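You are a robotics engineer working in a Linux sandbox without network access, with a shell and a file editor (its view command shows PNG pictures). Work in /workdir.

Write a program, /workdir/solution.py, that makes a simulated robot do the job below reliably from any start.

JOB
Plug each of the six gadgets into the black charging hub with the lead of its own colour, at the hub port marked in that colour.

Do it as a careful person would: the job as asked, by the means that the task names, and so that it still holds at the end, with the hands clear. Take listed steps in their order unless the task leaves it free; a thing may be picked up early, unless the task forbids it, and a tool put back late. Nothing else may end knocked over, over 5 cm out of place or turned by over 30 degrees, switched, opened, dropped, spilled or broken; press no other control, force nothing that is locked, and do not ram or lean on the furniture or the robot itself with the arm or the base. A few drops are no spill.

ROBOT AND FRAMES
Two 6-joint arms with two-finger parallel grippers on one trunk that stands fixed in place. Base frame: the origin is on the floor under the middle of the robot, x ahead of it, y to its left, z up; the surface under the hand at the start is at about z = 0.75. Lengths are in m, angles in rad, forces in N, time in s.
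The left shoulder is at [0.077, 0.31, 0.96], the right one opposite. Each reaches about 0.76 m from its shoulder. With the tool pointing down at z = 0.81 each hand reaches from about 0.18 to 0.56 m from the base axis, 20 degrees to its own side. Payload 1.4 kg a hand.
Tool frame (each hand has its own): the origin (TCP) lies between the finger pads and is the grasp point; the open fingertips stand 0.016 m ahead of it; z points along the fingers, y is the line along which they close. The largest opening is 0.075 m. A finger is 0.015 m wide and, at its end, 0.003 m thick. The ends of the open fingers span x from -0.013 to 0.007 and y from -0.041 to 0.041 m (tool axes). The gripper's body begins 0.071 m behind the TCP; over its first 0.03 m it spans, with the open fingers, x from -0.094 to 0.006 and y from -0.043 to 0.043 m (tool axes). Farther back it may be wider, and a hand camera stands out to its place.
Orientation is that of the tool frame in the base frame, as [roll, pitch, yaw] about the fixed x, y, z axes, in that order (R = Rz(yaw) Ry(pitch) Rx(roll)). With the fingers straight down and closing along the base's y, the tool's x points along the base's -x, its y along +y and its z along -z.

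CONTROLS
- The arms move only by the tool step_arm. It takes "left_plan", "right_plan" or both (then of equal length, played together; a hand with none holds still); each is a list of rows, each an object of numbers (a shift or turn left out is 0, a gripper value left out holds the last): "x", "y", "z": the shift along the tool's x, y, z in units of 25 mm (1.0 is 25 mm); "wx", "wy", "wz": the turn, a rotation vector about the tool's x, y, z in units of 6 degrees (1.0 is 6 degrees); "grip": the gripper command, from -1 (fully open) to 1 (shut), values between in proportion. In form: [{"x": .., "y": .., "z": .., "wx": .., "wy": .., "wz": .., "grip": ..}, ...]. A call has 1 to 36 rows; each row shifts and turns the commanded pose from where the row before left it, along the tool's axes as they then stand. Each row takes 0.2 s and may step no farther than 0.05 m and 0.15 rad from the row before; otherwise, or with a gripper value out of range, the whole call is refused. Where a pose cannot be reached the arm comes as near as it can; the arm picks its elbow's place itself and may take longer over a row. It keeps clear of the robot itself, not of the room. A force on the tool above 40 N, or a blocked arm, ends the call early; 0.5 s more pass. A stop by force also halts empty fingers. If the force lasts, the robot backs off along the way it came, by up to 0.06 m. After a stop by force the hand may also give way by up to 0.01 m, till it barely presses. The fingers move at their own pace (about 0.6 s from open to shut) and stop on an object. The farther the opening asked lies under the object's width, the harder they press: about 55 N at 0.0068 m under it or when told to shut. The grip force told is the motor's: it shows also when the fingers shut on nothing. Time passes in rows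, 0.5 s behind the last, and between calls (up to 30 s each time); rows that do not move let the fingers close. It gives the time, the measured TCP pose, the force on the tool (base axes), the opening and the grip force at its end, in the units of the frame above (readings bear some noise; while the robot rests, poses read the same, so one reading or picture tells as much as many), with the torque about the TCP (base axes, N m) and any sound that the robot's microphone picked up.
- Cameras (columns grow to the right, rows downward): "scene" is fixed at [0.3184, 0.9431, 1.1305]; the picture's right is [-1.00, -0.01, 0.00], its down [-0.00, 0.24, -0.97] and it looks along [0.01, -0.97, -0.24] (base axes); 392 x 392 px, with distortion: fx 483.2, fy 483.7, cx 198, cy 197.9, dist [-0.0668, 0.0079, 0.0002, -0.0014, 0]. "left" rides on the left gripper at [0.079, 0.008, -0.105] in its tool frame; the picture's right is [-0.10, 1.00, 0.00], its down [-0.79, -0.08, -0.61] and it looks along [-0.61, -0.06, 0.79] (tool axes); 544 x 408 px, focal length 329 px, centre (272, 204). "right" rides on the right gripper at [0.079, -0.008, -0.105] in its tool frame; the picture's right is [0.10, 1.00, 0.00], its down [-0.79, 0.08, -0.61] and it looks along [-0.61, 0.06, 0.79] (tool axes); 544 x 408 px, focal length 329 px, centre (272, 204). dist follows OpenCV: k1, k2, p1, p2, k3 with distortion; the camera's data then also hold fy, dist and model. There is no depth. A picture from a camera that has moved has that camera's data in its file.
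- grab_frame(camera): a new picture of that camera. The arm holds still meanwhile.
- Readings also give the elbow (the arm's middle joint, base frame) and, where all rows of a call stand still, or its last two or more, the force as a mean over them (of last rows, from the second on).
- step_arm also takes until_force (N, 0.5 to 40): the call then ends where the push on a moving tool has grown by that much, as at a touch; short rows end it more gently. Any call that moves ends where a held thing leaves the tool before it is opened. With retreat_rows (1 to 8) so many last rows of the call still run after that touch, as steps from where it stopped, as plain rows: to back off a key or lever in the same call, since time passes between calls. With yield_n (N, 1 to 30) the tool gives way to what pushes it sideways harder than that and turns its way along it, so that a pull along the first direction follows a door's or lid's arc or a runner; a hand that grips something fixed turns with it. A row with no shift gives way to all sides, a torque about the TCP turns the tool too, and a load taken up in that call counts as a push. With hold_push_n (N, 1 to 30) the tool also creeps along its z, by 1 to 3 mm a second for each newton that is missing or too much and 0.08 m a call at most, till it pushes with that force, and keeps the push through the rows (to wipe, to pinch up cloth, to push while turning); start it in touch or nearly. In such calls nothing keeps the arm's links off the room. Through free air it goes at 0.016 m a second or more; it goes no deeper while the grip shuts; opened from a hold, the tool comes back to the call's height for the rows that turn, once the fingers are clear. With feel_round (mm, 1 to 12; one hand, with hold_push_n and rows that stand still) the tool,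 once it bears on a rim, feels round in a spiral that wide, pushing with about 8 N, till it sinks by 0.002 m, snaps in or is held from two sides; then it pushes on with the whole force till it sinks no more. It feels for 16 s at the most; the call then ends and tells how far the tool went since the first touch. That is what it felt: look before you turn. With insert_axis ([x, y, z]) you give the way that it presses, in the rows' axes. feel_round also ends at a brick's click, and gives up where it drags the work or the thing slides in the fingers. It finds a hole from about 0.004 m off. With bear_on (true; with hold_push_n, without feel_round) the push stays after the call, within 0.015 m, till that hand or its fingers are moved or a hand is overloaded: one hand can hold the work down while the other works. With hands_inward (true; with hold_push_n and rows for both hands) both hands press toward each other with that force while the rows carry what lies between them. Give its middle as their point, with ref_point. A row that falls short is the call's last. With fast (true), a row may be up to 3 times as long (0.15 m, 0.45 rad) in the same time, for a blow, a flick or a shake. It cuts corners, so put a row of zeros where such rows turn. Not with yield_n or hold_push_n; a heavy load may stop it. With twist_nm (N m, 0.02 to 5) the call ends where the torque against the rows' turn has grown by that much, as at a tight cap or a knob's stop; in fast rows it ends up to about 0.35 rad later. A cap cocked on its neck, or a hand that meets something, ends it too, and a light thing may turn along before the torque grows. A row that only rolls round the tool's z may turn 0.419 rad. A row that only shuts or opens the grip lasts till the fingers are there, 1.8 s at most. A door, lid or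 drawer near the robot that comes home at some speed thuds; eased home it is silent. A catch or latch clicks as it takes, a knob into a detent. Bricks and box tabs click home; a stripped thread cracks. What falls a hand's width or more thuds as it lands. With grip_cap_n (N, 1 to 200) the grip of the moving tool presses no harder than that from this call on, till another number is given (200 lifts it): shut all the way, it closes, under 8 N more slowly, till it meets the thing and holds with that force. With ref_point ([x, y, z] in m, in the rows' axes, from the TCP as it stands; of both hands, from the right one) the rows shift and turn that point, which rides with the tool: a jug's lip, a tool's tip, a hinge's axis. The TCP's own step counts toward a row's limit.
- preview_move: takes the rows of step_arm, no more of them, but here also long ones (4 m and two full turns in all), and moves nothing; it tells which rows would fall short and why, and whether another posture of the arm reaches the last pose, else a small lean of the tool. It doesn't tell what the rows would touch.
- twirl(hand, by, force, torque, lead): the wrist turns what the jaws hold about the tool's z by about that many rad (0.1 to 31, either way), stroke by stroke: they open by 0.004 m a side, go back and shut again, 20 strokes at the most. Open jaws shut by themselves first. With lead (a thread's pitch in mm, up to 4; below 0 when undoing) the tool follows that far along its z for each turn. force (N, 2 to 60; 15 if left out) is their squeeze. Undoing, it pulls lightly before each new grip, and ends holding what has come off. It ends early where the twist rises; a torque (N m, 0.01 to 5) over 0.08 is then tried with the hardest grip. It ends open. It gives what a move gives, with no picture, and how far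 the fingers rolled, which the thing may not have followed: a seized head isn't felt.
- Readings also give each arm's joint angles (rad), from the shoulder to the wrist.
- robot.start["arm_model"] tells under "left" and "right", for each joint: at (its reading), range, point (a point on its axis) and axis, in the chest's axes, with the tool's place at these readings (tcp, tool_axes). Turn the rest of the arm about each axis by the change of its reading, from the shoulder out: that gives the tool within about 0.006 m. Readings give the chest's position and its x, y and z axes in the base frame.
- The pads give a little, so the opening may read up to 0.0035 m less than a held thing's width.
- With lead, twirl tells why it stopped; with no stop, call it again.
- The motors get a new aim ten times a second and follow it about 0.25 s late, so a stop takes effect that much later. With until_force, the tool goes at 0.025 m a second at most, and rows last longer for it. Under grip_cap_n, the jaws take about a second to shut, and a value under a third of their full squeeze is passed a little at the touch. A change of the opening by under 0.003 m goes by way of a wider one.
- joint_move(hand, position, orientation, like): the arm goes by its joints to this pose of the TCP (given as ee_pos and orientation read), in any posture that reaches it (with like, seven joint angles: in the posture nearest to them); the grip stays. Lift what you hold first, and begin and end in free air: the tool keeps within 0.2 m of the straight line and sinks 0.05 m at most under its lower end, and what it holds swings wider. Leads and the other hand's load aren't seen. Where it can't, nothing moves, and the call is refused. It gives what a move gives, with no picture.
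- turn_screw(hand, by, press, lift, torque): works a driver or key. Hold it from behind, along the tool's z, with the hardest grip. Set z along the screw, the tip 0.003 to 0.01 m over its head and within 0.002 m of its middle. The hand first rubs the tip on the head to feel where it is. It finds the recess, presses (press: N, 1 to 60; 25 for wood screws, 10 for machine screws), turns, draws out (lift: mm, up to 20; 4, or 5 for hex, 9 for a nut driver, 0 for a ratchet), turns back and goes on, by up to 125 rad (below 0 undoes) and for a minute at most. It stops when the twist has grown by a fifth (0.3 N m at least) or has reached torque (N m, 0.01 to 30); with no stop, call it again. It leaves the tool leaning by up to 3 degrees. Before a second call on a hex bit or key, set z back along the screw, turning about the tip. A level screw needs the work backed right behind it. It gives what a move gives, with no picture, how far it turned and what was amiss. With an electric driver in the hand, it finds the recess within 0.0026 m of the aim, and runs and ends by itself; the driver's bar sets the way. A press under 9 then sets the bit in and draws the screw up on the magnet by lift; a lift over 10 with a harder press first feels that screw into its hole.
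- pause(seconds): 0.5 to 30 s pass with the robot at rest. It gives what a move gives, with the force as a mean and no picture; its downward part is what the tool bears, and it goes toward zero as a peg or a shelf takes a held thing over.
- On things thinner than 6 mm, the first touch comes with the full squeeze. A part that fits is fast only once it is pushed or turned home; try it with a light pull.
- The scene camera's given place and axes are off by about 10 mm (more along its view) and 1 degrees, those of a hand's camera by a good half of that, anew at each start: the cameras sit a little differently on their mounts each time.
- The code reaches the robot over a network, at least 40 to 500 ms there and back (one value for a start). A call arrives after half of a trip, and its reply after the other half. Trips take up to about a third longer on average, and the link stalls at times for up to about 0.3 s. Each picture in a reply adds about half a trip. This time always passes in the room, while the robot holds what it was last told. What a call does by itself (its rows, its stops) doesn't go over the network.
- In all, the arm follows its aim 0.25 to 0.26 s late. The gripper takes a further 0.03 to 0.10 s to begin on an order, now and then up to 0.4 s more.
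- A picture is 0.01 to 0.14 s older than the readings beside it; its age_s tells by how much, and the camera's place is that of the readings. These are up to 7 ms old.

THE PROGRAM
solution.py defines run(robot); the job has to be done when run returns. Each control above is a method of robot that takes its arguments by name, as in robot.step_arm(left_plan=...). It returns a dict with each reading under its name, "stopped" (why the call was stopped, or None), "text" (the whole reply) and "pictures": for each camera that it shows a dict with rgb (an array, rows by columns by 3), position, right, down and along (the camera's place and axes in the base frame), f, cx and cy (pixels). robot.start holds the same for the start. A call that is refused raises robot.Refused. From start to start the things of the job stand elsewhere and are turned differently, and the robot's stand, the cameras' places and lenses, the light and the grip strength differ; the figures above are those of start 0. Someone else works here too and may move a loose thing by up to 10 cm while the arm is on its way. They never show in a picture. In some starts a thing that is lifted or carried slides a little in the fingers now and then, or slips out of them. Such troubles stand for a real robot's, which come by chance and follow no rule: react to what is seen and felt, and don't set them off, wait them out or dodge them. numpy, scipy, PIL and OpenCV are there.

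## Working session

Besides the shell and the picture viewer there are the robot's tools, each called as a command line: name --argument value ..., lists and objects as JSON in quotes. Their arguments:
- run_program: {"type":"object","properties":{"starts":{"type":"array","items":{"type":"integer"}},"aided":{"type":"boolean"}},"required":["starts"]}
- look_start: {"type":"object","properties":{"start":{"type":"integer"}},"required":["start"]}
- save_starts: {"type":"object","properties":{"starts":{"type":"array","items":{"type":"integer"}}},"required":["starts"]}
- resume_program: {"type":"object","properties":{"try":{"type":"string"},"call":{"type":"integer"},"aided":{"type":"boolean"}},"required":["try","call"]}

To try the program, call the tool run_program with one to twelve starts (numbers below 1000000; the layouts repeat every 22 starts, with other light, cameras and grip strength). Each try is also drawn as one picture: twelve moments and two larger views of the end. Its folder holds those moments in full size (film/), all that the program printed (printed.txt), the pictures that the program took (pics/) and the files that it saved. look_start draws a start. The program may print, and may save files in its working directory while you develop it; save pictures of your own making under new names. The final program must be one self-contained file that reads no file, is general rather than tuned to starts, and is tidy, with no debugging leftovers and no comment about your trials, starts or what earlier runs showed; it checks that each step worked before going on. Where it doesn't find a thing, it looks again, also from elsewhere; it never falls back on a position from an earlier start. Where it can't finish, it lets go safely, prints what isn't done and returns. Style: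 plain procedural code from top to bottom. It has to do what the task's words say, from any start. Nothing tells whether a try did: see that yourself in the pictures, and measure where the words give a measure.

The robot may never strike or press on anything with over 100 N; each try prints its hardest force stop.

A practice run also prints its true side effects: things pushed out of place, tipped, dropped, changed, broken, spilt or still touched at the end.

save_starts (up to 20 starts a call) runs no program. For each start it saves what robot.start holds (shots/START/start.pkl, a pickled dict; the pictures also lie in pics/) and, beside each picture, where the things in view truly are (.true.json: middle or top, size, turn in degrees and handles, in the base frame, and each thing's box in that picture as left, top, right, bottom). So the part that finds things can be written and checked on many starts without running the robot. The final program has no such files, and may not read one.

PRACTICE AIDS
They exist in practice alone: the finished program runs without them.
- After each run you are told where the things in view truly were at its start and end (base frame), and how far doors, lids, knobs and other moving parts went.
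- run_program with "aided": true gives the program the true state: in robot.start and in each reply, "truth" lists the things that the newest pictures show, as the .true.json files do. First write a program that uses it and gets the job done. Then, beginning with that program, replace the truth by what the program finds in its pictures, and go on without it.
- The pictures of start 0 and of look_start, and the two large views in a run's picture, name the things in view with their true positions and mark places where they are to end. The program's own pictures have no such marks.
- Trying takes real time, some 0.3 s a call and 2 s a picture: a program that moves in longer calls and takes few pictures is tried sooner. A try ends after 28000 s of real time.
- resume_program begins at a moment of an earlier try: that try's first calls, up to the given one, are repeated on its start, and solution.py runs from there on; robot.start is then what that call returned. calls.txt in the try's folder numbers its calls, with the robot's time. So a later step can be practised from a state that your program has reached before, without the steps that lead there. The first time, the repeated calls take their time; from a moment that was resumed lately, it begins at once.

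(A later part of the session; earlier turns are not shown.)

```bash
cd /workdir && ls && wc -l src/* && cat src/a_base.py
```

```text
an0.py
an1.py
an2.py
an3.py
ba0.py
crop.py
d0.py
d1.py
d2.py
d3.py
d4.py
d5.py
d6.py
d7.py
d8.py
det.pkl
e1.py
kin.py
layouts.pkl
lib0.py
lib1.py
mc.py
mk.sh
mont.py
mr.py
pics
pl.py
plot.py
runs
shots
solution.py
src
start0
v
vis.py
  266 src/a_base.py
  165 src/b_see.py
   91 src/c_plug.py
   84 src/d_act.py
   42 src/dev.py
   24 src/dev2.py
   24 src/t_run.py
  696 total
"""Plug six gadgets into the charging hub, each with the lead and at the port of its colour.

Places are given in the rack's frame: x = 0 in the face that holds the sockets (x points into them),
y along that face, z = 0 on the board. A hand's pose is that of its "grip": the point between the lowest
corners of the fingertips, with x along a plug that it holds. A plug and its socket share one name,
(colour, "hub") or (colour, "gadget").
"""
import functools
import itertools
import math

import cv2
import numpy as np
from numpy.linalg import inv, norm
from scipy import ndimage
from scipy.spatial.transform import Rotation

# Arms
SIDE = {"right": -1, "left": 1}
JOINTS = [0, 1, 3, 4, 5, 6]
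STIFFNESS = np.array([80.0, 80, 80, 10, 10, 10])            # N m per rad
FRICTION = np.array([3, 8, 8, 6, 5, 4]) * 1e-3              # rad by which a moving joint trails its aim
BACKLASH = np.array([2.3, 0.5, 0.1, 0.1, 1.0, 0.6]) * 1e-3  # rad by which a link trails its motor
TILT = math.radians(30)                                     # the fingers lean forward by this much
FINGERTIP = (0.007, 0.0, 0.016)                             # the grip's origin in the tool frame
WIDEST = 0.075

# Plugs and sockets
HUES = {"red": (-20, 12, 0.4), "yellow": (37, 70, 0.5), "green": (85, 175, 0.22),
        "blue": (195, 240, 0.25), "purple": (250, 320, 0.22)}  # lowest and highest hue, least saturation
COLOURS = [*HUES, "white"]
NAMES = [(colour, end) for colour in COLOURS for end in ("hub", "gadget")]
BODY = {"hub": (0.024, 0.016, 0.009), "gadget": (0.024, 0.012, 0.009)}
METAL = 0.009                                               # length of a plug's metal tip
PORT_HEIGHT = 0.038
SEATED = -0.012                                             # x of the middle of a plug that is home
PINCH = 0.010                                               # the grip lies this far behind a plug's middle
CARRY = 0.068                                               # height of the grip on its way across

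state = {}    # the robot, its last reply and the estimate
arms = {}     # per hand: commanded pose, joint angles, backlash, sag, camera mount
sockets = {}  # per name: how often the socket has been seen
plugs = {}    # per name: the pose at which the plug was last seen or left
seated = set()


# ---------------------------------------------------------------- geometry

def frame(place=(0, 0, 0), turn=(0, 0, 0)):
    pose = np.eye(4)
    pose[:3, :3] = cv2.Rodrigues(np.array(turn, float))[0]
    pose[:3, 3] = place
    return pose


def level(x, y, z, yaw=0.0, dip=0.0):
    """A pose that heads along yaw and dips its nose by dip."""
    return frame((x, y, z), (0, 0, yaw)) @ frame(turn=(0, dip, 0))


def heading(pose):
    return math.atan2(pose[1, 0], pose[0, 0])


def carried(pose, points):
    return np.asarray(points) @ pose[:3, :3].T + pose[:3, 3]


def gap(goal, pose):
    """Shift and rotation vector from pose to goal."""
    return np.r_[goal[:3, 3] - pose[:3, 3], Rotation.from_matrix(goal[:3, :3] @ pose[:3, :3].T).as_rotvec()]


def from_axes(place, axes):
    return frame(place, Rotation.from_matrix(np.array(axes).T).as_rotvec())


GRIP = frame(FINGERTIP, (0, TILT - math.pi, 0))


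# ---------------------------------------------------------------- the estimate of arms and rack

def start_estimate():
    """Set up one Gaussian estimate of each arm's errors, the rack's pose and the sockets' places."""
    parts = {"rack": ([0.5, 0.765, 0], [0.1, 0.015, 0.15])}
    for hand in SIDE:
        parts[hand, "zero"] = ([0] * 6, [0.015] * 3 + [0.05] * 3)
        parts[hand, "wobble"] = ([0] * 6, [1e-6] * 6)
        parts[hand, "flex"] = ([0, 0.03, 0, 0, 0, 0], [0.02] * 3 + [0.05] * 3)
        parts[hand, "base"] = ([0] * 6, [0.01, 0.005, 0.005, 0.005, 0.005, 0.001])
        parts[hand, "camera"] = ([0] * 6, [0.007] * 3 + [0.009] * 3)
    for name in NAMES:
        parts[name] = ([0, 0, PORT_HEIGHT], [0.0004, 0.5, 0.0002])
    ends = np.cumsum([len(mean) for mean, _ in parts.values()])
    state["slot"] = {key: slice(end - len(parts[key][0]), end) for key, end in zip(parts, ends)}
    state["mean"] = np.concatenate([mean for mean, _ in parts.values()]).astype(float)
    state["cov"] = np.diag(np.concatenate([spread for _, spread in parts.values()]) ** 2)


def value(key, mean=None):
    return (state["mean"] if mean is None else mean)[state["slot"][key]]


def correct(misfit, prior=None, rounds=3):
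    """Iterated Kalman step. misfit(mean) is in units of its noise; large entries count less."""
    before, cov = prior or (state["mean"], state["cov"])
    mean = state["mean"]
    for _ in range(rounds):
        error = misfit(mean)
        slope = np.array([misfit(mean + step) - error for step in 1e-6 * np.eye(len(mean))]).T * 1e6
        surprise = error + slope @ (before - mean)
        noise = np.ones(len(error))
        for _ in range(5):
            gain = np.linalg.solve(slope @ cov @ slope.T + np.diag(noise), slope @ cov).T
            noise = 1 + ((surprise - slope @ gain @ surprise) / 2) ** 2
        mean = before - gain @ surprise
    cov = cov - gain @ slope @ cov
    state["mean"], state["cov"] = mean, (cov + cov.T) / 2


def doubt(key, spread, forget=False):
    """Let a part of the estimate drift by spread; with forget it begins again from zero."""
    slot = state["slot"][key]
    if forget:
        state["mean"][slot] = state["cov"][slot] = state["cov"][:, slot] = 0
    state["cov"][slot, slot] += np.diag(np.square(spread))


# ---------------------------------------------------------------- arm model

def forward(hand, angles):
    """Tool pose in the base frame and its Jacobian, as the motors reckon them."""
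    model = state["robot"].start["arm_model"][hand]
    pose, points, axes = arms[hand]["chest"], [], []
    for joint, angle in zip(JOINTS, angles):
        point, axis = np.array(model["point"][joint]), np.array(model["axis"][joint])
        points.append(carried(pose, point))
        axes.append(pose[:3, :3] @ axis)
        step = frame(turn=axis * (angle - model["at"][joint]))
        step[:3, 3] = point - step[:3, :3] @ point
        pose = pose @ step
    pose = pose @ arms[hand]["tool"]
    return pose, np.hstack([np.cross(axes, pose[:3, 3] - np.array(points)), axes]).T


def rack_pose(mean=None):
    x, z, yaw = value("rack", mean)
    return frame((x, 0, z), (0, 0, yaw))


def link_angles(hand):
    return arms[hand]["angles"] - arms[hand]["play"]


def grip_pose(hand, angles=None, mean=None):
    """Where the grip truly is at these link angles (by default the present ones)."""
    angles = link_angles(hand) if angles is None else angles
    droop = -value((hand, "flex"), mean) * forward(hand, angles)[1][2]
    tool = forward(hand, angles + value((hand, "zero"), mean) + value((hand, "wobble"), mean) + droop)[0]
    return frame(*value((hand, "base"), mean).reshape(2, 3)) @ inv(rack_pose(mean)) @ tool @ GRIP


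def solve(hand, goal, pose_at, angles):
    """The angles at which pose_at(angles) is goal (base frame), and whether the arm has room there."""
    for _ in range(25):
        error = gap(goal, pose_at(angles))
        if norm(error) < 1e-5:
            break
        jacobian = forward(hand, angles)[1]
        step = np.linalg.solve(jacobian.T @ jacobian + 1e-5 * np.eye(6), jacobian.T @ error)
        angles = angles + step / max(1, norm(step) / 0.4)
    low, high = np.array(state["robot"].start["arm_model"][hand]["range"])[JOINTS].T
    return angles, norm(error) < 1e-3 and angles[2] > 0.5 and min(*(angles - low), *(high - angles)) > 0.08


def angles_for(hand, goal):
    rack = rack_pose()
    return solve(hand, rack @ goal, lambda angles: rack @ grip_pose(hand, angles), np.array([0, 0.6, 1.9, 0.1, 1.57, 0]))


def reaches(hand, *goals):
    return all(angles_for(hand, goal)[1] for goal in goals)


# ---------------------------------------------------------------- moving

def read_pose(hand):
    reply = state["reply"]
    return frame(reply[hand + "_ee_pos"], Rotation.from_euler("xyz", reply[hand + "_orientation"]).as_rotvec())


def start_arms():
    start = state["reply"] = state["robot"].start
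    for hand in SIDE:
        model = start["arm_model"][hand]
        arms[hand] = {"chest": from_axes(start["chest position"], start["chest axes"]),
                      "tool": from_axes(model["tcp"], model["tool_axes"]),
                      "aim": read_pose(hand), "angles": np.array(model["at"])[JOINTS],
                      "play": np.zeros(6), "sag": np.zeros(6)}


def drive(hand, aims, opening=None, stride=0.04):
    """Lead the commanded tool pose through aims. Tells whether the arm went unhindered."""
    arm, rows = arms[hand], []
    for aim in aims:
        first, way = arm["aim"], gap(aim, arm["aim"])
        length = max(norm(way[:3]), norm(way[3:]) * 0.3, 1e-6)
        parts = list(np.linspace(0, 1, math.ceil(length / stride) + 1))
        while aim is aims[-1] and (1 - parts[-2]) * length > 0.0025:  # ease out, or the arm swings past
            parts.insert(-1, 1 - 0.35 * (1 - parts[-2]))
        for part in parts[1:]:
            pose = frame(turn=way[3:] * part) @ first
            pose[:3, 3] = first[:3, 3] + way[:3] * part
            step = gap(inv(arm["aim"]) @ pose, np.eye(4)) / np.repeat([0.025, math.radians(6)], 3)
            rows.append(dict(zip(("x", "y", "z", "wx", "wy", "wz"), step.tolist())))
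            arm["aim"] = pose
    if opening is not None:
        rows[0]["grip"] = 1 - 2 * opening / WIDEST
    for first in range(0, len(rows), 36):
        reply = state["reply"] = state["robot"].step_arm(**{hand + "_plan": rows[first:first + 36]})
        hindered = bool(reply["stopped"]) or "out of reach" in reply["text"]
        if hindered:
            arm["aim"] = read_pose(hand)
            break
    angles = np.array(reply[hand + "_joint angles"])[JOINTS]
    angles = solve(hand, read_pose(hand), lambda at: forward(hand, at)[0], angles)[0]
    arm["play"] = np.clip(arm["play"] + angles - arm["angles"], -BACKLASH, BACKLASH)
    arm["angles"] = angles
    return not hindered


def move(hand, *goals, opening=None, stride=0.04, push=0.0, touching=False):
    """Take the grip through goals, allowing for the joints' friction and sag, and for a push along x."""
    arm, aims, angles = arms[hand], [], link_angles(hand)
    for goal in goals:
        before, (angles, has_room) = angles, angles_for(hand, goal)
        if norm(gap(goal, grip_pose(hand, angles))) > 0.01:
            return False
        way = np.clip((angles - before) / 0.002, -1, 1)
        motors = angles + way * BACKLASH
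        load = forward(hand, angles)[1][:3].T @ rack_pose()[:3, 0] * push / STIFFNESS
        aims.append(forward(hand, motors + way * FRICTION + arm["sag"] + load)[0])
    free = drive(hand, aims, opening, stride)
    if free and not touching:
        arm["sag"] += 0.3 * np.clip(motors - arm["angles"], -0.02, 0.02)
    return free


def set_jaws(hand, opening):
    drive(hand, [arms[hand]["aim"]], opening)
    return state["reply"][hand + "_grip_width"]


def park(hand):
    move(hand, inv(rack_pose()) @ level(0.34, 0.42 * SIDE[hand], 0.97))


def travel(hand, goal, opening=None):
    """Clear the other hand away, then go up, across and down to goal."""
    if state.get("working", hand) != hand:
        park(state["working"])
    state["working"] = hand
    way = [frame((0, 0, CARRY - pose[2, 3])) @ pose for pose in (grip_pose(hand), goal) if pose[2, 3] < CARRY - 0.008]
    return move(hand, *way, goal, opening=opening)
```

```bash
cd /workdir && cat src/b_see.py src/c_plug.py
```

```text
# ---------------------------------------------------------------- pictures

def look(hand):
    """Take a picture and keep with it all that tells where it was taken from."""
    picture = state["robot"].grab_frame(camera=hand)["pictures"][hand]
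    camera = from_axes(picture["position"], [picture["right"], picture["down"], picture["along"]])
    rgb = cv2.GaussianBlur(np.asarray(picture["rgb"], np.float32) / 255, (0, 0), 0.7)
    return {"hand": hand, "rgb": rgb, "angles": link_angles(hand), "mount": inv(read_pose(hand) @ GRIP) @ camera,
            "f": picture["f"], "centre": np.array([picture["cx"], picture["cy"]]) - 0.5}


def mount_pose(view, mean=None):
    return view["mount"] @ frame(*value((view["hand"], "camera"), mean).reshape(2, 3))


def camera_pose(view, mean=None):
    return grip_pose(view["hand"], view["angles"], mean) @ mount_pose(view, mean)


def project(view, camera, points):
    local = (np.asarray(points) - camera[:3, 3]) @ camera[:3, :3]
    return local[..., :2] / np.maximum(local[..., 2:], 0.01) * view["f"] + view["centre"]


def sample(image, pixels):
    return cv2.remap(image.astype(np.float32), pixels.astype(np.float32), None, cv2.INTER_LINEAR)


def lattice(middle, across, down, columns, rows):
    """Points of a plane, so many steps to either side of its middle."""
    row, column = np.mgrid[-rows:rows + 1, -columns:columns + 1]
    return np.array(middle) + column[..., None] * np.array(across) + row[..., None] * np.array(down)


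def disc(size):
    return cv2.getStructuringElement(cv2.MORPH_ELLIPSE, (size, size))


def colour_mask(rgb, colour):
    hue, saturation, brightness = cv2.split(cv2.cvtColor(rgb, cv2.COLOR_RGB2HSV))
    if colour == "white":
        return (saturation < 0.25) & (brightness > 0.27)
    low, high, least = HUES[colour]
    return ((hue - low) % 360 < high - low) & (saturation > least) & (brightness > 0.08)


def colour_strength(rgb, colour):
    return rgb.min(2) if colour == "white" else np.ptp(rgb, axis=2)


# ---------------------------------------------------------------- fingertips and sockets

def fingertip_misfit(view):
    """Find the open fingertips against a light ground; they tell where the camera sits on the hand."""
    tips, pixels = [(0, side * (WIDEST / 2 + 0.0015), 0) for side in (-1, 1)], []
    for tip in tips:
        grid = project(view, view["mount"], lattice(tip, (0, 1e-4, 0), (-0.5e-4, 0, -0.87e-4), 280, 280))
        grey = sample(view["rgb"].mean(2), grid)
        dark, light = np.percentile(grey, [1, 80])
        patches, _ = ndimage.label(grey < (dark + light) / 2)
        if light < 1.6 * dark or not patches[0].any():
            return None
        finger = patches == np.bincount(patches[0][patches[0] > 0]).argmax()
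        end = np.flatnonzero(finger.sum(1) > 12).max(initial=0)
        if not 20 < end < 550 or finger[end - 20].sum() > 90:
            return None
        pixels.append(grid[end, round(np.flatnonzero(finger[end - 4]).mean())])
    return lambda mean: (project(view, mount_pose(view, mean), tips) - pixels).ravel() / 0.25


def dark_holes(view):
    """(name, pixel) of each small dark patch that one of the six colours surrounds."""
    found, brightness = [], view["rgb"].max(2)
    for colour in COLOURS:
        mask = colour_mask(view["rgb"], colour)
        strength = colour_strength(view["rgb"], colour) * mask
        patches, _ = ndimage.label(strength <= 0.62 * cv2.morphologyEx(strength, cv2.MORPH_CLOSE, disc(25)))
        for number, box in enumerate(ndimage.find_objects(patches), 1):
            height, width = patches[box].shape
            box = tuple(slice(max(side.start - 4, 0), side.stop + 4) for side in box)
            hole = (patches[box] == number).astype(np.uint8)
            if not (3 <= height <= 30 and 5 <= width <= 55) or hole.shape != (height + 8, width + 8):
                continue
            ring = cv2.dilate(hole, disc(7)) > cv2.dilate(hole, disc(3))
            dark = np.percentile(brightness[box][hole > 0], 30) < 0.75 * np.median(brightness[box][ring])
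            if hole.sum() < max(15, 0.5 * height * width) or mask[box][ring].mean() < 0.93 or not dark:
                continue
            row, column = np.add(ndimage.center_of_mass(hole), (box[0].start, box[1].start))
            beside = mask[round(row), np.clip(np.round(column + width * np.r_[-1.4:-0.8:0.05, 0.8:1.4:0.05]), 0, mask.shape[1] - 1).astype(int)]
            found.append(((colour, "gadget" if beside.mean() > 0.95 else "hub"), np.array([column, row])))
    return found


def socket_row(view):
    """The largest set of holes, each of another name, that lie on one line across the picture."""
    holes, best = dark_holes(view), {}
    for (_, first), (_, second) in itertools.combinations(holes, 2):
        run, rise = second - first
        if abs(run) > max(25, 2 * abs(rise)):
            row = {name: pixel for name, pixel in holes if abs((pixel - first) @ (rise / run, -1)) < 1.5}
            best = max(best, row, key=len)
    return best if len(best) >= 3 else {}


def match_socket(view, name):
    """Pixel of an empty socket near where it is expected, or None."""
    grid = project(view, camera_pose(view), lattice(value(name), (0, 2e-4, 0), (0, 0, 2e-4), 70, 52))
    if grid.min() < 0 or (grid.max((0, 1)) > view["rgb"].shape[1::-1]).any():
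        return None
    strength = colour_strength(sample(view["rgb"], grid), name[0])
    up, across = np.abs(np.mgrid[-27:28, -45:46]) * 0.2
    shapes = [(across > 7.2) | (up > 3.4)] if name[1] == "hub" else [(across > 5.4) | (up > 2.5), np.hypot(across, up) > 3.9]
    fits = [cv2.matchTemplate(strength, cv2.GaussianBlur(shape.astype(np.float32), (0, 0), 3), cv2.TM_CCOEFF_NORMED)
            for shape in shapes]
    _, fit, _, (column, row) = cv2.minMaxLoc(np.max(fits, axis=0))
    return grid[row + 27, column + 45] if fit > 0.85 and 0 < row < 50 and 0 < column < 50 else None


def socket_misfit(view, seen):
    pixels = np.array(list(seen.values()))
    return lambda mean: (project(view, camera_pose(view, mean), [value(name, mean) for name in seen]) - pixels).ravel() / 0.4


def look_and_correct(hand):
    """Take a picture and let the empty sockets in it correct the estimate."""
    view = look(hand)
    doubt((hand, "wobble"), [0.0008] * 6, forget=True)
    view["empty"] = {name: pixel for name in sockets if (pixel := match_socket(view, name)) is not None}
    if view["empty"]:
        correct(socket_misfit(view, view["empty"]), rounds=1)
    return view


def survey():
    """Look along the rack with each hand: finds the sockets and calibrates arms and cameras on them."""
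    prior, misfits = (state["mean"].copy(), state["cov"].copy()), []

    def take_in(misfit):
        misfits.append(misfit)
        correct(lambda mean: np.concatenate([each(mean) for each in misfits]), prior, rounds=2)

    def station(hand, goal):
        if reaches(hand, goal) and travel(hand, goal, opening=0.02):
            view = look(hand)
            seen = socket_row(view)
            if seen:
                take_in(socket_misfit(view, seen))
                sockets.update({name: sockets.get(name, 0) + 1 for name in seen})

    state["working"] = "left"
    for hand, side in SIDE.items():
        for y, dip in ((0.33, -0.5), (0.2, -0.7), (0.45, -0.6), (0.45, 0.4)):
            travel(hand, inv(rack_pose()) @ level(0.43, side * y, 1.02, 0, dip), opening=WIDEST)
            misfit = fingertip_misfit(look(hand))
            if misfit:
                take_in(misfit)
                break
        for x, y, z in ((-0.14, 0.08, 0.145), (-0.1, -0.04, 0.11), (-0.08, 0.16, 0.1), (-0.08, 0.3, 0.1)):
            station(hand, level(x, side * y, z))
        end = max((side * value(name)[1] for name in sockets), default=0.3) - 0.04
        for x, part, z, yaw, dip in ((-0.04, 1, 0.07, 0, 0), (-0.07, 0.8, 0.09, -0.5, 0), (-0.06, 0.6, 0.14, 0, 0.4),
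                                     (-0.04, 0.5, 0.07, 0, 0), (-0.07, 0.3, 0.09, 0.5, 0), (-0.04, 0, 0.07, 0, 0)):
            station(hand, level(x, side * end * part, z, side * yaw, dip))


# ---------------------------------------------------------------- finding plugs

@functools.lru_cache(None)
def plug_shape(end):
    """Corner points of a plug's convex parts: rounded body, sleeve and the first bit of its lead."""
    corners = np.array(list(itertools.product((-1, 1), repeat=3)))
    body = np.vstack([corners * (np.array(BODY[end]) / 2 - 0.001 * (1 - axis)) for axis in np.eye(3)])
    rings = [[(x, radius * math.cos(turn), radius * math.sin(turn)) for turn in np.arange(10) * math.pi / 5]
             for x, radius in ((-0.012, 0.0033), (-0.021, 0.0023), (-0.021, 0.0017), (-0.034, 0.0017))]
    return body, np.vstack(rings[:2]), np.vstack(rings[2:])


def outline_scorer(view, camera, mask, near):
    """A function that counts the pixels on the mask less those off it within a shape's outline."""
    middle = project(view, camera, near)
    half = round(2 * view["f"] * 0.045 / norm(near - camera[:3, 3]))
    votes = sample(mask * 2.0 - 1, lattice(middle, (0.5, 0), (0, 0.5), half, half))

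    def score(pose, parts):
        outline = np.zeros(votes.shape, np.float32)
        for part in parts:
            points = ((project(view, camera, carried(pose, part)) - middle) * 2 + half) * 16
            cv2.fillConvexPoly(outline, cv2.convexHull(points.round().astype(np.int32)), 1, shift=4)
        return float(np.vdot(outline, votes)) / 4, float(outline.sum()) / 4

    return score


def climb(merit):
    """The three numbers, of about unit size, with the highest merit."""
    best, top = np.zeros(3), merit(np.zeros(3))
    steps = np.array([step for step in itertools.product((0, 1, -1), repeat=3) if 0 < np.abs(step).sum() < 3])
    for size in (1, 0.4, 0.15):
        for _ in range(12):
            merits = [merit(best + size * step) for step in steps]
            if max(merits) <= top:
                break
            best, top = best + size * steps[np.argmax(merits)], max(merits)
    return best


def loose_plugs(view, colour):
    """The plugs of one colour that lie in front of the rack in this picture, as {name: pose}."""
    camera, mask = camera_pose(view), colour_mask(view["rgb"], colour)
    ground = lattice((-0.2, camera[1, 3], 0.0045), (0.001, 0, 0), (0, 0.001, 0), 185, 300)
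    width = cv2.distanceTransform((sample(mask, project(view, camera, ground)) > 0.5).astype(np.uint8), cv2.DIST_L2, 5)
    cores, count = ndimage.label((width > 5) & (norm(ground - camera[:3, 3], axis=2) < 2.6 * camera[2, 3]))
    fits = []
    for number in range(1, count + 1):
        if (cores == number).sum() > 900:
            continue
        x, y, _ = middle = ground[cores == number].mean(0)
        score, tries = outline_scorer(view, camera, mask, middle), []
        for end, roll in itertools.product(BODY, (0, math.pi / 2)):
            def pose_at(change, yaw):
                return level(x + 0.002 * change[0], y + 0.002 * change[1], BODY[end][1 if roll else 2] / 2,
                             yaw + 0.15 * change[2]) @ frame(turn=(roll, 0, 0))

            yaw = max(np.arange(24) * math.pi / 12, key=lambda yaw: score(pose_at(np.zeros(3), yaw), plug_shape(end)))
            for yaw in (yaw, yaw + math.pi):
                pose = pose_at(climb(lambda change: score(pose_at(change, yaw), plug_shape(end))[0]), yaw)
                tries.append((*score(pose, plug_shape(end)), end, pose))
        votes, area, end, pose = max(tries, key=lambda attempt: attempt[0])
        fits.append((votes / max(area, 1), end, pose))
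    view["fits"] = fits
    return {(colour, end): pose for fit, end, pose in sorted(fits, key=lambda each: each[0]) if fit > 0.6}


def find(hand, name):
    """Look for a plug where it was last. Tells whether it was seen."""
    x, y = plugs[name][:2, 3]
    travel(hand, level(x - 0.045, y, 0.075, 0, 0.1), opening=BODY[name[1]][1] + 0.012)
    seen = loose_plugs(look_and_correct(hand), name[0])
    plugs.update({each: pose for each, pose in seen.items() if each not in seated})
    return name in seen


def held_pose(view, name, guess):
    """The pose of a plug in the grip, from its outline between the fingers; None if it isn't there."""
    score = outline_scorer(view, mount_pose(view), colour_mask(view["rgb"], name[0]), guess[:3, 3])
    parts = plug_shape(name[1])[:2]

    def pose_at(change):
        return frame((0.0015 * change[0], 0, 0.001 * change[1])) @ guess @ frame(turn=(0, 0.03 * change[2], 0))

    pose = pose_at(climb(lambda change: score(pose_at(change), parts)[0] - 30 * math.sqrt(1 + change @ change)))
    votes, area = score(pose, parts)
    view["fits"] = [(votes / area, name[1], pose)]
    return pose if votes > 0.4 * area else None
```

```bash
cd /workdir && cat src/d_act.py src/dev.py src/dev2.py src/t_run.py; cat mk.sh
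```

```text
# ---------------------------------------------------------------- handling plugs

def grasp_poses(plug):
    """The grip's poses above a lying plug and round it, with the fingertips on the board."""
    return [level(*plug[:2, 3], z, heading(plug)) @ frame((-PINCH, 0, 0)) for z in (0.022, -0.003)]


def holds(hand, name):
    return abs(state["reply"][hand + "_grip_width"] - BODY[name[1]][1] + 0.001) < 0.0015


def let_go(hand):
    set_jaws(hand, state["reply"][hand + "_grip_width"] + 0.009)
    move(hand, frame((0, 0, 0.025)) @ grip_pose(hand) @ frame((-0.006, 0, 0)), stride=0.015)


def pick(hand, name):
    """Take a plug from the board. Gives its pose in the grip, or None."""
    travel(hand, grasp_poses(plugs[name])[0])
    plug = loose_plugs(look_and_correct(hand), name[0]).get(name)
    if plug is None:
        return None
    plugs[name] = plug
    above, around = grasp_poses(plug)
    move(hand, frame((0, 0, -0.01)) @ above, around, stride=0.012, touching=True)
    set_jaws(hand, 0)
    state["grasp"] = inv(grip_pose(hand)) @ plug
    guess = frame(((inv(grip_pose(hand)) @ plug)[0, 3], 0, BODY[name[1]][2] / 2))
    if not holds(hand, name):
        return let_go(hand)
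    move(hand, above, stride=0.015)
    return held_pose(look(hand), name, guess)


def put_down(hand, name, held, spot):
    goal = spot @ inv(held)
    travel(hand, frame((0, 0, 0.015)) @ goal)
    move(hand, frame((0, 0, -0.001)) @ goal, stride=0.012, touching=True)
    let_go(hand)
    plugs[name] = spot


def insert(hand, name, held):
    """Bring a held plug to its socket and push it home. Tells whether it snapped in."""
    def before(distance, aside=(0, 0)):
        return frame(value(name) + (SEATED - distance, *aside)) @ inv(held)

    def offset():
        return (grip_pose(hand) @ held)[:3, 3] - value(name) - (SEATED, 0, 0)

    mate = plugs[name[0], "hub" if name[1] == "gadget" else "gadget"]
    travel(hand, before(0.035, (math.copysign(0.022, mate[1, 3] - value(name)[1]), 0.035)))
    look_and_correct(hand)
    move(hand, before(0.038, (0, 0.025)), before(0.038))
    held = held_pose(look_and_correct(hand), name, held)
    if held is None:
        return False
    for aside in 0.0015 * np.array([(0, 0), (0, 1), (0, -1), (1, 0), (-1, 0), (0, 2), (0, -2)]):
        for _ in range(3):
            move(hand, before(0.021, aside), stride=0.01)
            move(hand, before(0.0105, aside), stride=0.005)
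            log("   near", offset() * 1e3, tstr(name))
            if norm(offset()[1:] - aside) < 0.0008:
                break
        move(hand, before(0.001, aside), stride=0.004, push=2, touching=True)
        log("   touch", offset() * 1e3, tstr(name), state["reply"][hand + "_contact_force"])
        if offset()[0] > -0.0055:
            for push in (6, 10, 12, 14):
                free = move(hand, before(-0.002, offset()[1:] if push == 6 else aside), stride=0.012, push=push, touching=True)
                log("   push", push, offset() * 1e3, tstr(name), state["reply"][hand + "_contact_force"])
                snapped = "snap" in state["reply"]["text"]
                if snapped or not free:
                    break
            drive(hand, [frame(-0.004 * rack_pose()[:3, 0]) @ read_pose(hand)])
            log("   relax", offset() * 1e3, tstr(name), state["reply"][hand + "_contact_force"])
            if snapped:
                let_go(hand)
                seated.add(name)
                plugs[name] = frame(value(name) + (SEATED, 0, 0))
                return True
        move(hand, before(0.03, aside), stride=0.015)
    return False




# ---- development hooks
import pickle, time
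np.set_printoptions(precision=1, suppress=True, linewidth=220)
LOG = []
def log(*a):
    with open('log.txt', 'a') as f: f.write('%6.1f ' % state['reply']['clock'] + ' '.join(map(str, a)) + '\n')
def truth(name):
    for t in state['reply'].get('truth') or state.get('truth') or []:
        if t['name'] == '%s %s plug' % (name[0], 'usb' if name[1] == 'hub' else 'small'): return t
def tstr(name):
    t = truth(name)
    if not t or 'B' not in state: return '-'
    p = carried(inv(state['B']), t['centre']) * 1e3
    return '(%.1f %.1f %.0f y%.0f t%s h%.0f)' % (*p, t.get('yaw', 0) + 90 - np.degrees(heading(state['B'])), t.get('tilt'), np.diff(t['foot_top_z'])[0] * 1e3)
def hubmid(): return np.mean([value(n)[1] for n in NAMES[::2]])
def pstr(P): return '(%.1f %.1f %.1f y%.1f p%.1f r%.1f)' % (*((P[:3, 3] - [0, hubmid(), 0]) * 1e3), np.degrees(heading(P)), np.degrees(P[2, 0]), np.degrees(P[2, 1]))
def board():
    PY = {'red usb': -.30, 'red small': -.25, 'white small': -.19, 'white usb': -.14, 'blue usb': -.08, 'blue small': -.03, 'yellow small': .03, 'yellow usb': .08, 'purple small': .14, 'purple usb': .19, 'green usb': .25, 'green small': .30}
    A = np.array([[PY[t['name'][:-5]], *t['centre'][:2]] for t in state['robot'].start.get('truth', []) if 'plug' in t['name']])
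    if len(A):
        a, b = np.polyfit(A[:, 0], A[:, 1], 1); c, d = np.polyfit(A[:, 0], A[:, 2], 1)
        state['B'] = level(b, d, 0.764, np.arctan2(-a, c)) @ frame([0.063, 0, 0])
_look = look
def look(hand):
    v = _look(hand); state['calls'] = state.get('calls', 0) + 1
    v['n'] = len(LOG)
    LOG.append(dict({k: x for k, x in v.items() if k != 'rgb'}, mean=state['mean'].copy(), reply={k: x for k, x in state['reply'].items() if k != 'pictures'}, tag=state.get('tag'), call=state['calls'], plugs=dict(plugs), seated=set(seated)))
    return v
MOVES = []
_drive = drive
def drive(hand, aims, opening=None, stride=0.04):
    q0 = arms[hand]['angles'].copy(); state['calls'] = state.get('calls', 0) + 1
    ok = _drive(hand, aims, opening, stride)
    qa = solve(hand, aims[-1], lambda at: forward(hand, at)[0], arms[hand]['angles'])[0]
    MOVES.append(dict(hand=hand, q0=q0, aim=qa, q=arms[hand]['angles'].copy(), n=len(aims), stride=stride, tag=state.get('tag'), sag=arms[hand]['sag'].copy(), ok=ok, pose=grip_pose(hand), t=state['reply']['clock'], F=state['reply'][hand + '_contact_force']))
    extra = [l[:150] for l in state['reply']['text'].split('\n') if 'reach' in l or not l.startswith(('clock', 'left', 'right', 'chest', 'stops so'))]
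    if extra: log('      ', extra)
    return ok
def dump():
    pickle.dump(dict(views=LOG, moves=MOVES, B=state.get('B'), mean=state['mean'], cov=state['cov'], start={k: v for k, v in state['robot'].start.items() if k != 'pictures'}), open('log.pkl', 'wb'))
def draw(view, camera, tag):
    im = (np.clip(view['rgb'][:, :, ::-1] * 1.3, 0, 1) * 255).astype(np.uint8)
    big = cv2.resize(im, None, fx=2, fy=2)
    for fit, end, pose in view['fits']:
        for part in plug_shape(end):
            pts = (project(view, camera, carried(pose, part)) * 2 + 0.5) * 16
            cv2.polylines(big, [cv2.convexHull(pts.round().astype(np.int32))], True, (255, 255, 0), 1, cv2.LINE_AA, 4)
    cv2.imwrite('d%03d_%s.jpg' % (view['n'], tag), big[::-1, ::-1])
_loose = loose_plugs
def loose_plugs(view, colour):
    r = _loose(view, colour)
    log(' see', view['n'], colour, *['%s %.2f %s true %s' % (e[0], f, pstr(p), tstr((colour, e))) for f, e, p in view['fits']])
    draw(view, camera_pose(view), colour); return r
_held = held_pose
def held_pose(view, name, guess):
    r = _held(view, name, guess); f, e, p = view['fits'][0]
    log(' held', view['n'], '%.2f' % f, 'w', state['reply'][view['hand'] + '_grip_width'], 'guess', guess[[0, 2], 3] * 1e3, 'fit', p[[0, 2], 3] * 1e3, 'pitch %.1f' % np.degrees(p[2, 0]), 'grasp', state['grasp'][:3, 3] * 1e3, pstr(grip_pose(view['hand']) @ p), 'true', tstr(name))
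    draw(view, mount_pose(view), 'held'); return r
_lac = look_and_correct
def look_and_correct(hand):
    a = grip_pose(hand); v = _lac(hand); d = gap(grip_pose(hand), a)[:3] * 1e3
    if norm(d) > 0.8: log('  innov', v['n'], len(v['empty']), d)
    return v
N = {c[0].upper() + ('u' if e == 'hub' else 's'): (c, e) for c, e in NAMES}
def run(robot):
    state['robot'] = robot; start_arms(); start_estimate(); board()
    try:
        survey(); m=hubmid(); log(list(sockets.values()))
        for k,y in zip('Ru Rs Ws Wu Bu Bs Ys Yu Ps Pu Gu Gs'.split(),[-.30,-.25,-.19,-.14,-.08,-.03,.03,.08,.14,.19,.25,.30]): plugs[N[k]]=level(-0.063,y+m,0.0045)
        for step in 'Ps0 Pu55 Gu110 Gs! Bs220 Bu180 Bs! Bu262 Rs-35 Ru-90 Rs! Ru187 Ws! Wu! Ps! Pu! Ys! Yu! Gu! Ru! Bu!'.split():
            name=N[step[:2]]; state['tag']=step
            dest=frame(value(name)+(-0.02,0,0)) if '!' in step else level(-0.10,float(step[2:])/1e3+m,0.0045)
            hs=[h for h in SIDE if reaches(h,frame((-0.01,0,0.06))@plugs[name],frame((-0.01,0,0.05))@dest)]
            log('==',step,hs,'call',state['calls'])
            if not hs: break
            hand=max(hs,key=lambda h:SIDE[h]*(plugs[name][1,3]+dest[1,3]))
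            held=None
            for k in range(2):
                if find(hand,name): held=pick(hand,name)
                if held is not None: break
                log('  pick failed',state['reply'][hand+'_grip_width'])
            if held is None: break
            if '!' in step:
                if not insert(hand,name,held): break
            else: put_down(hand,name,held,dest)
            log('  done',tstr(name))
        park(hand)
    finally: dump()
cd /workdir; cat src/a_base.py src/b_see.py src/c_plug.py src/d_act.py src/dev.py src/dev2.py src/t_run.py > solution.py; python3 -c "import solution"
```

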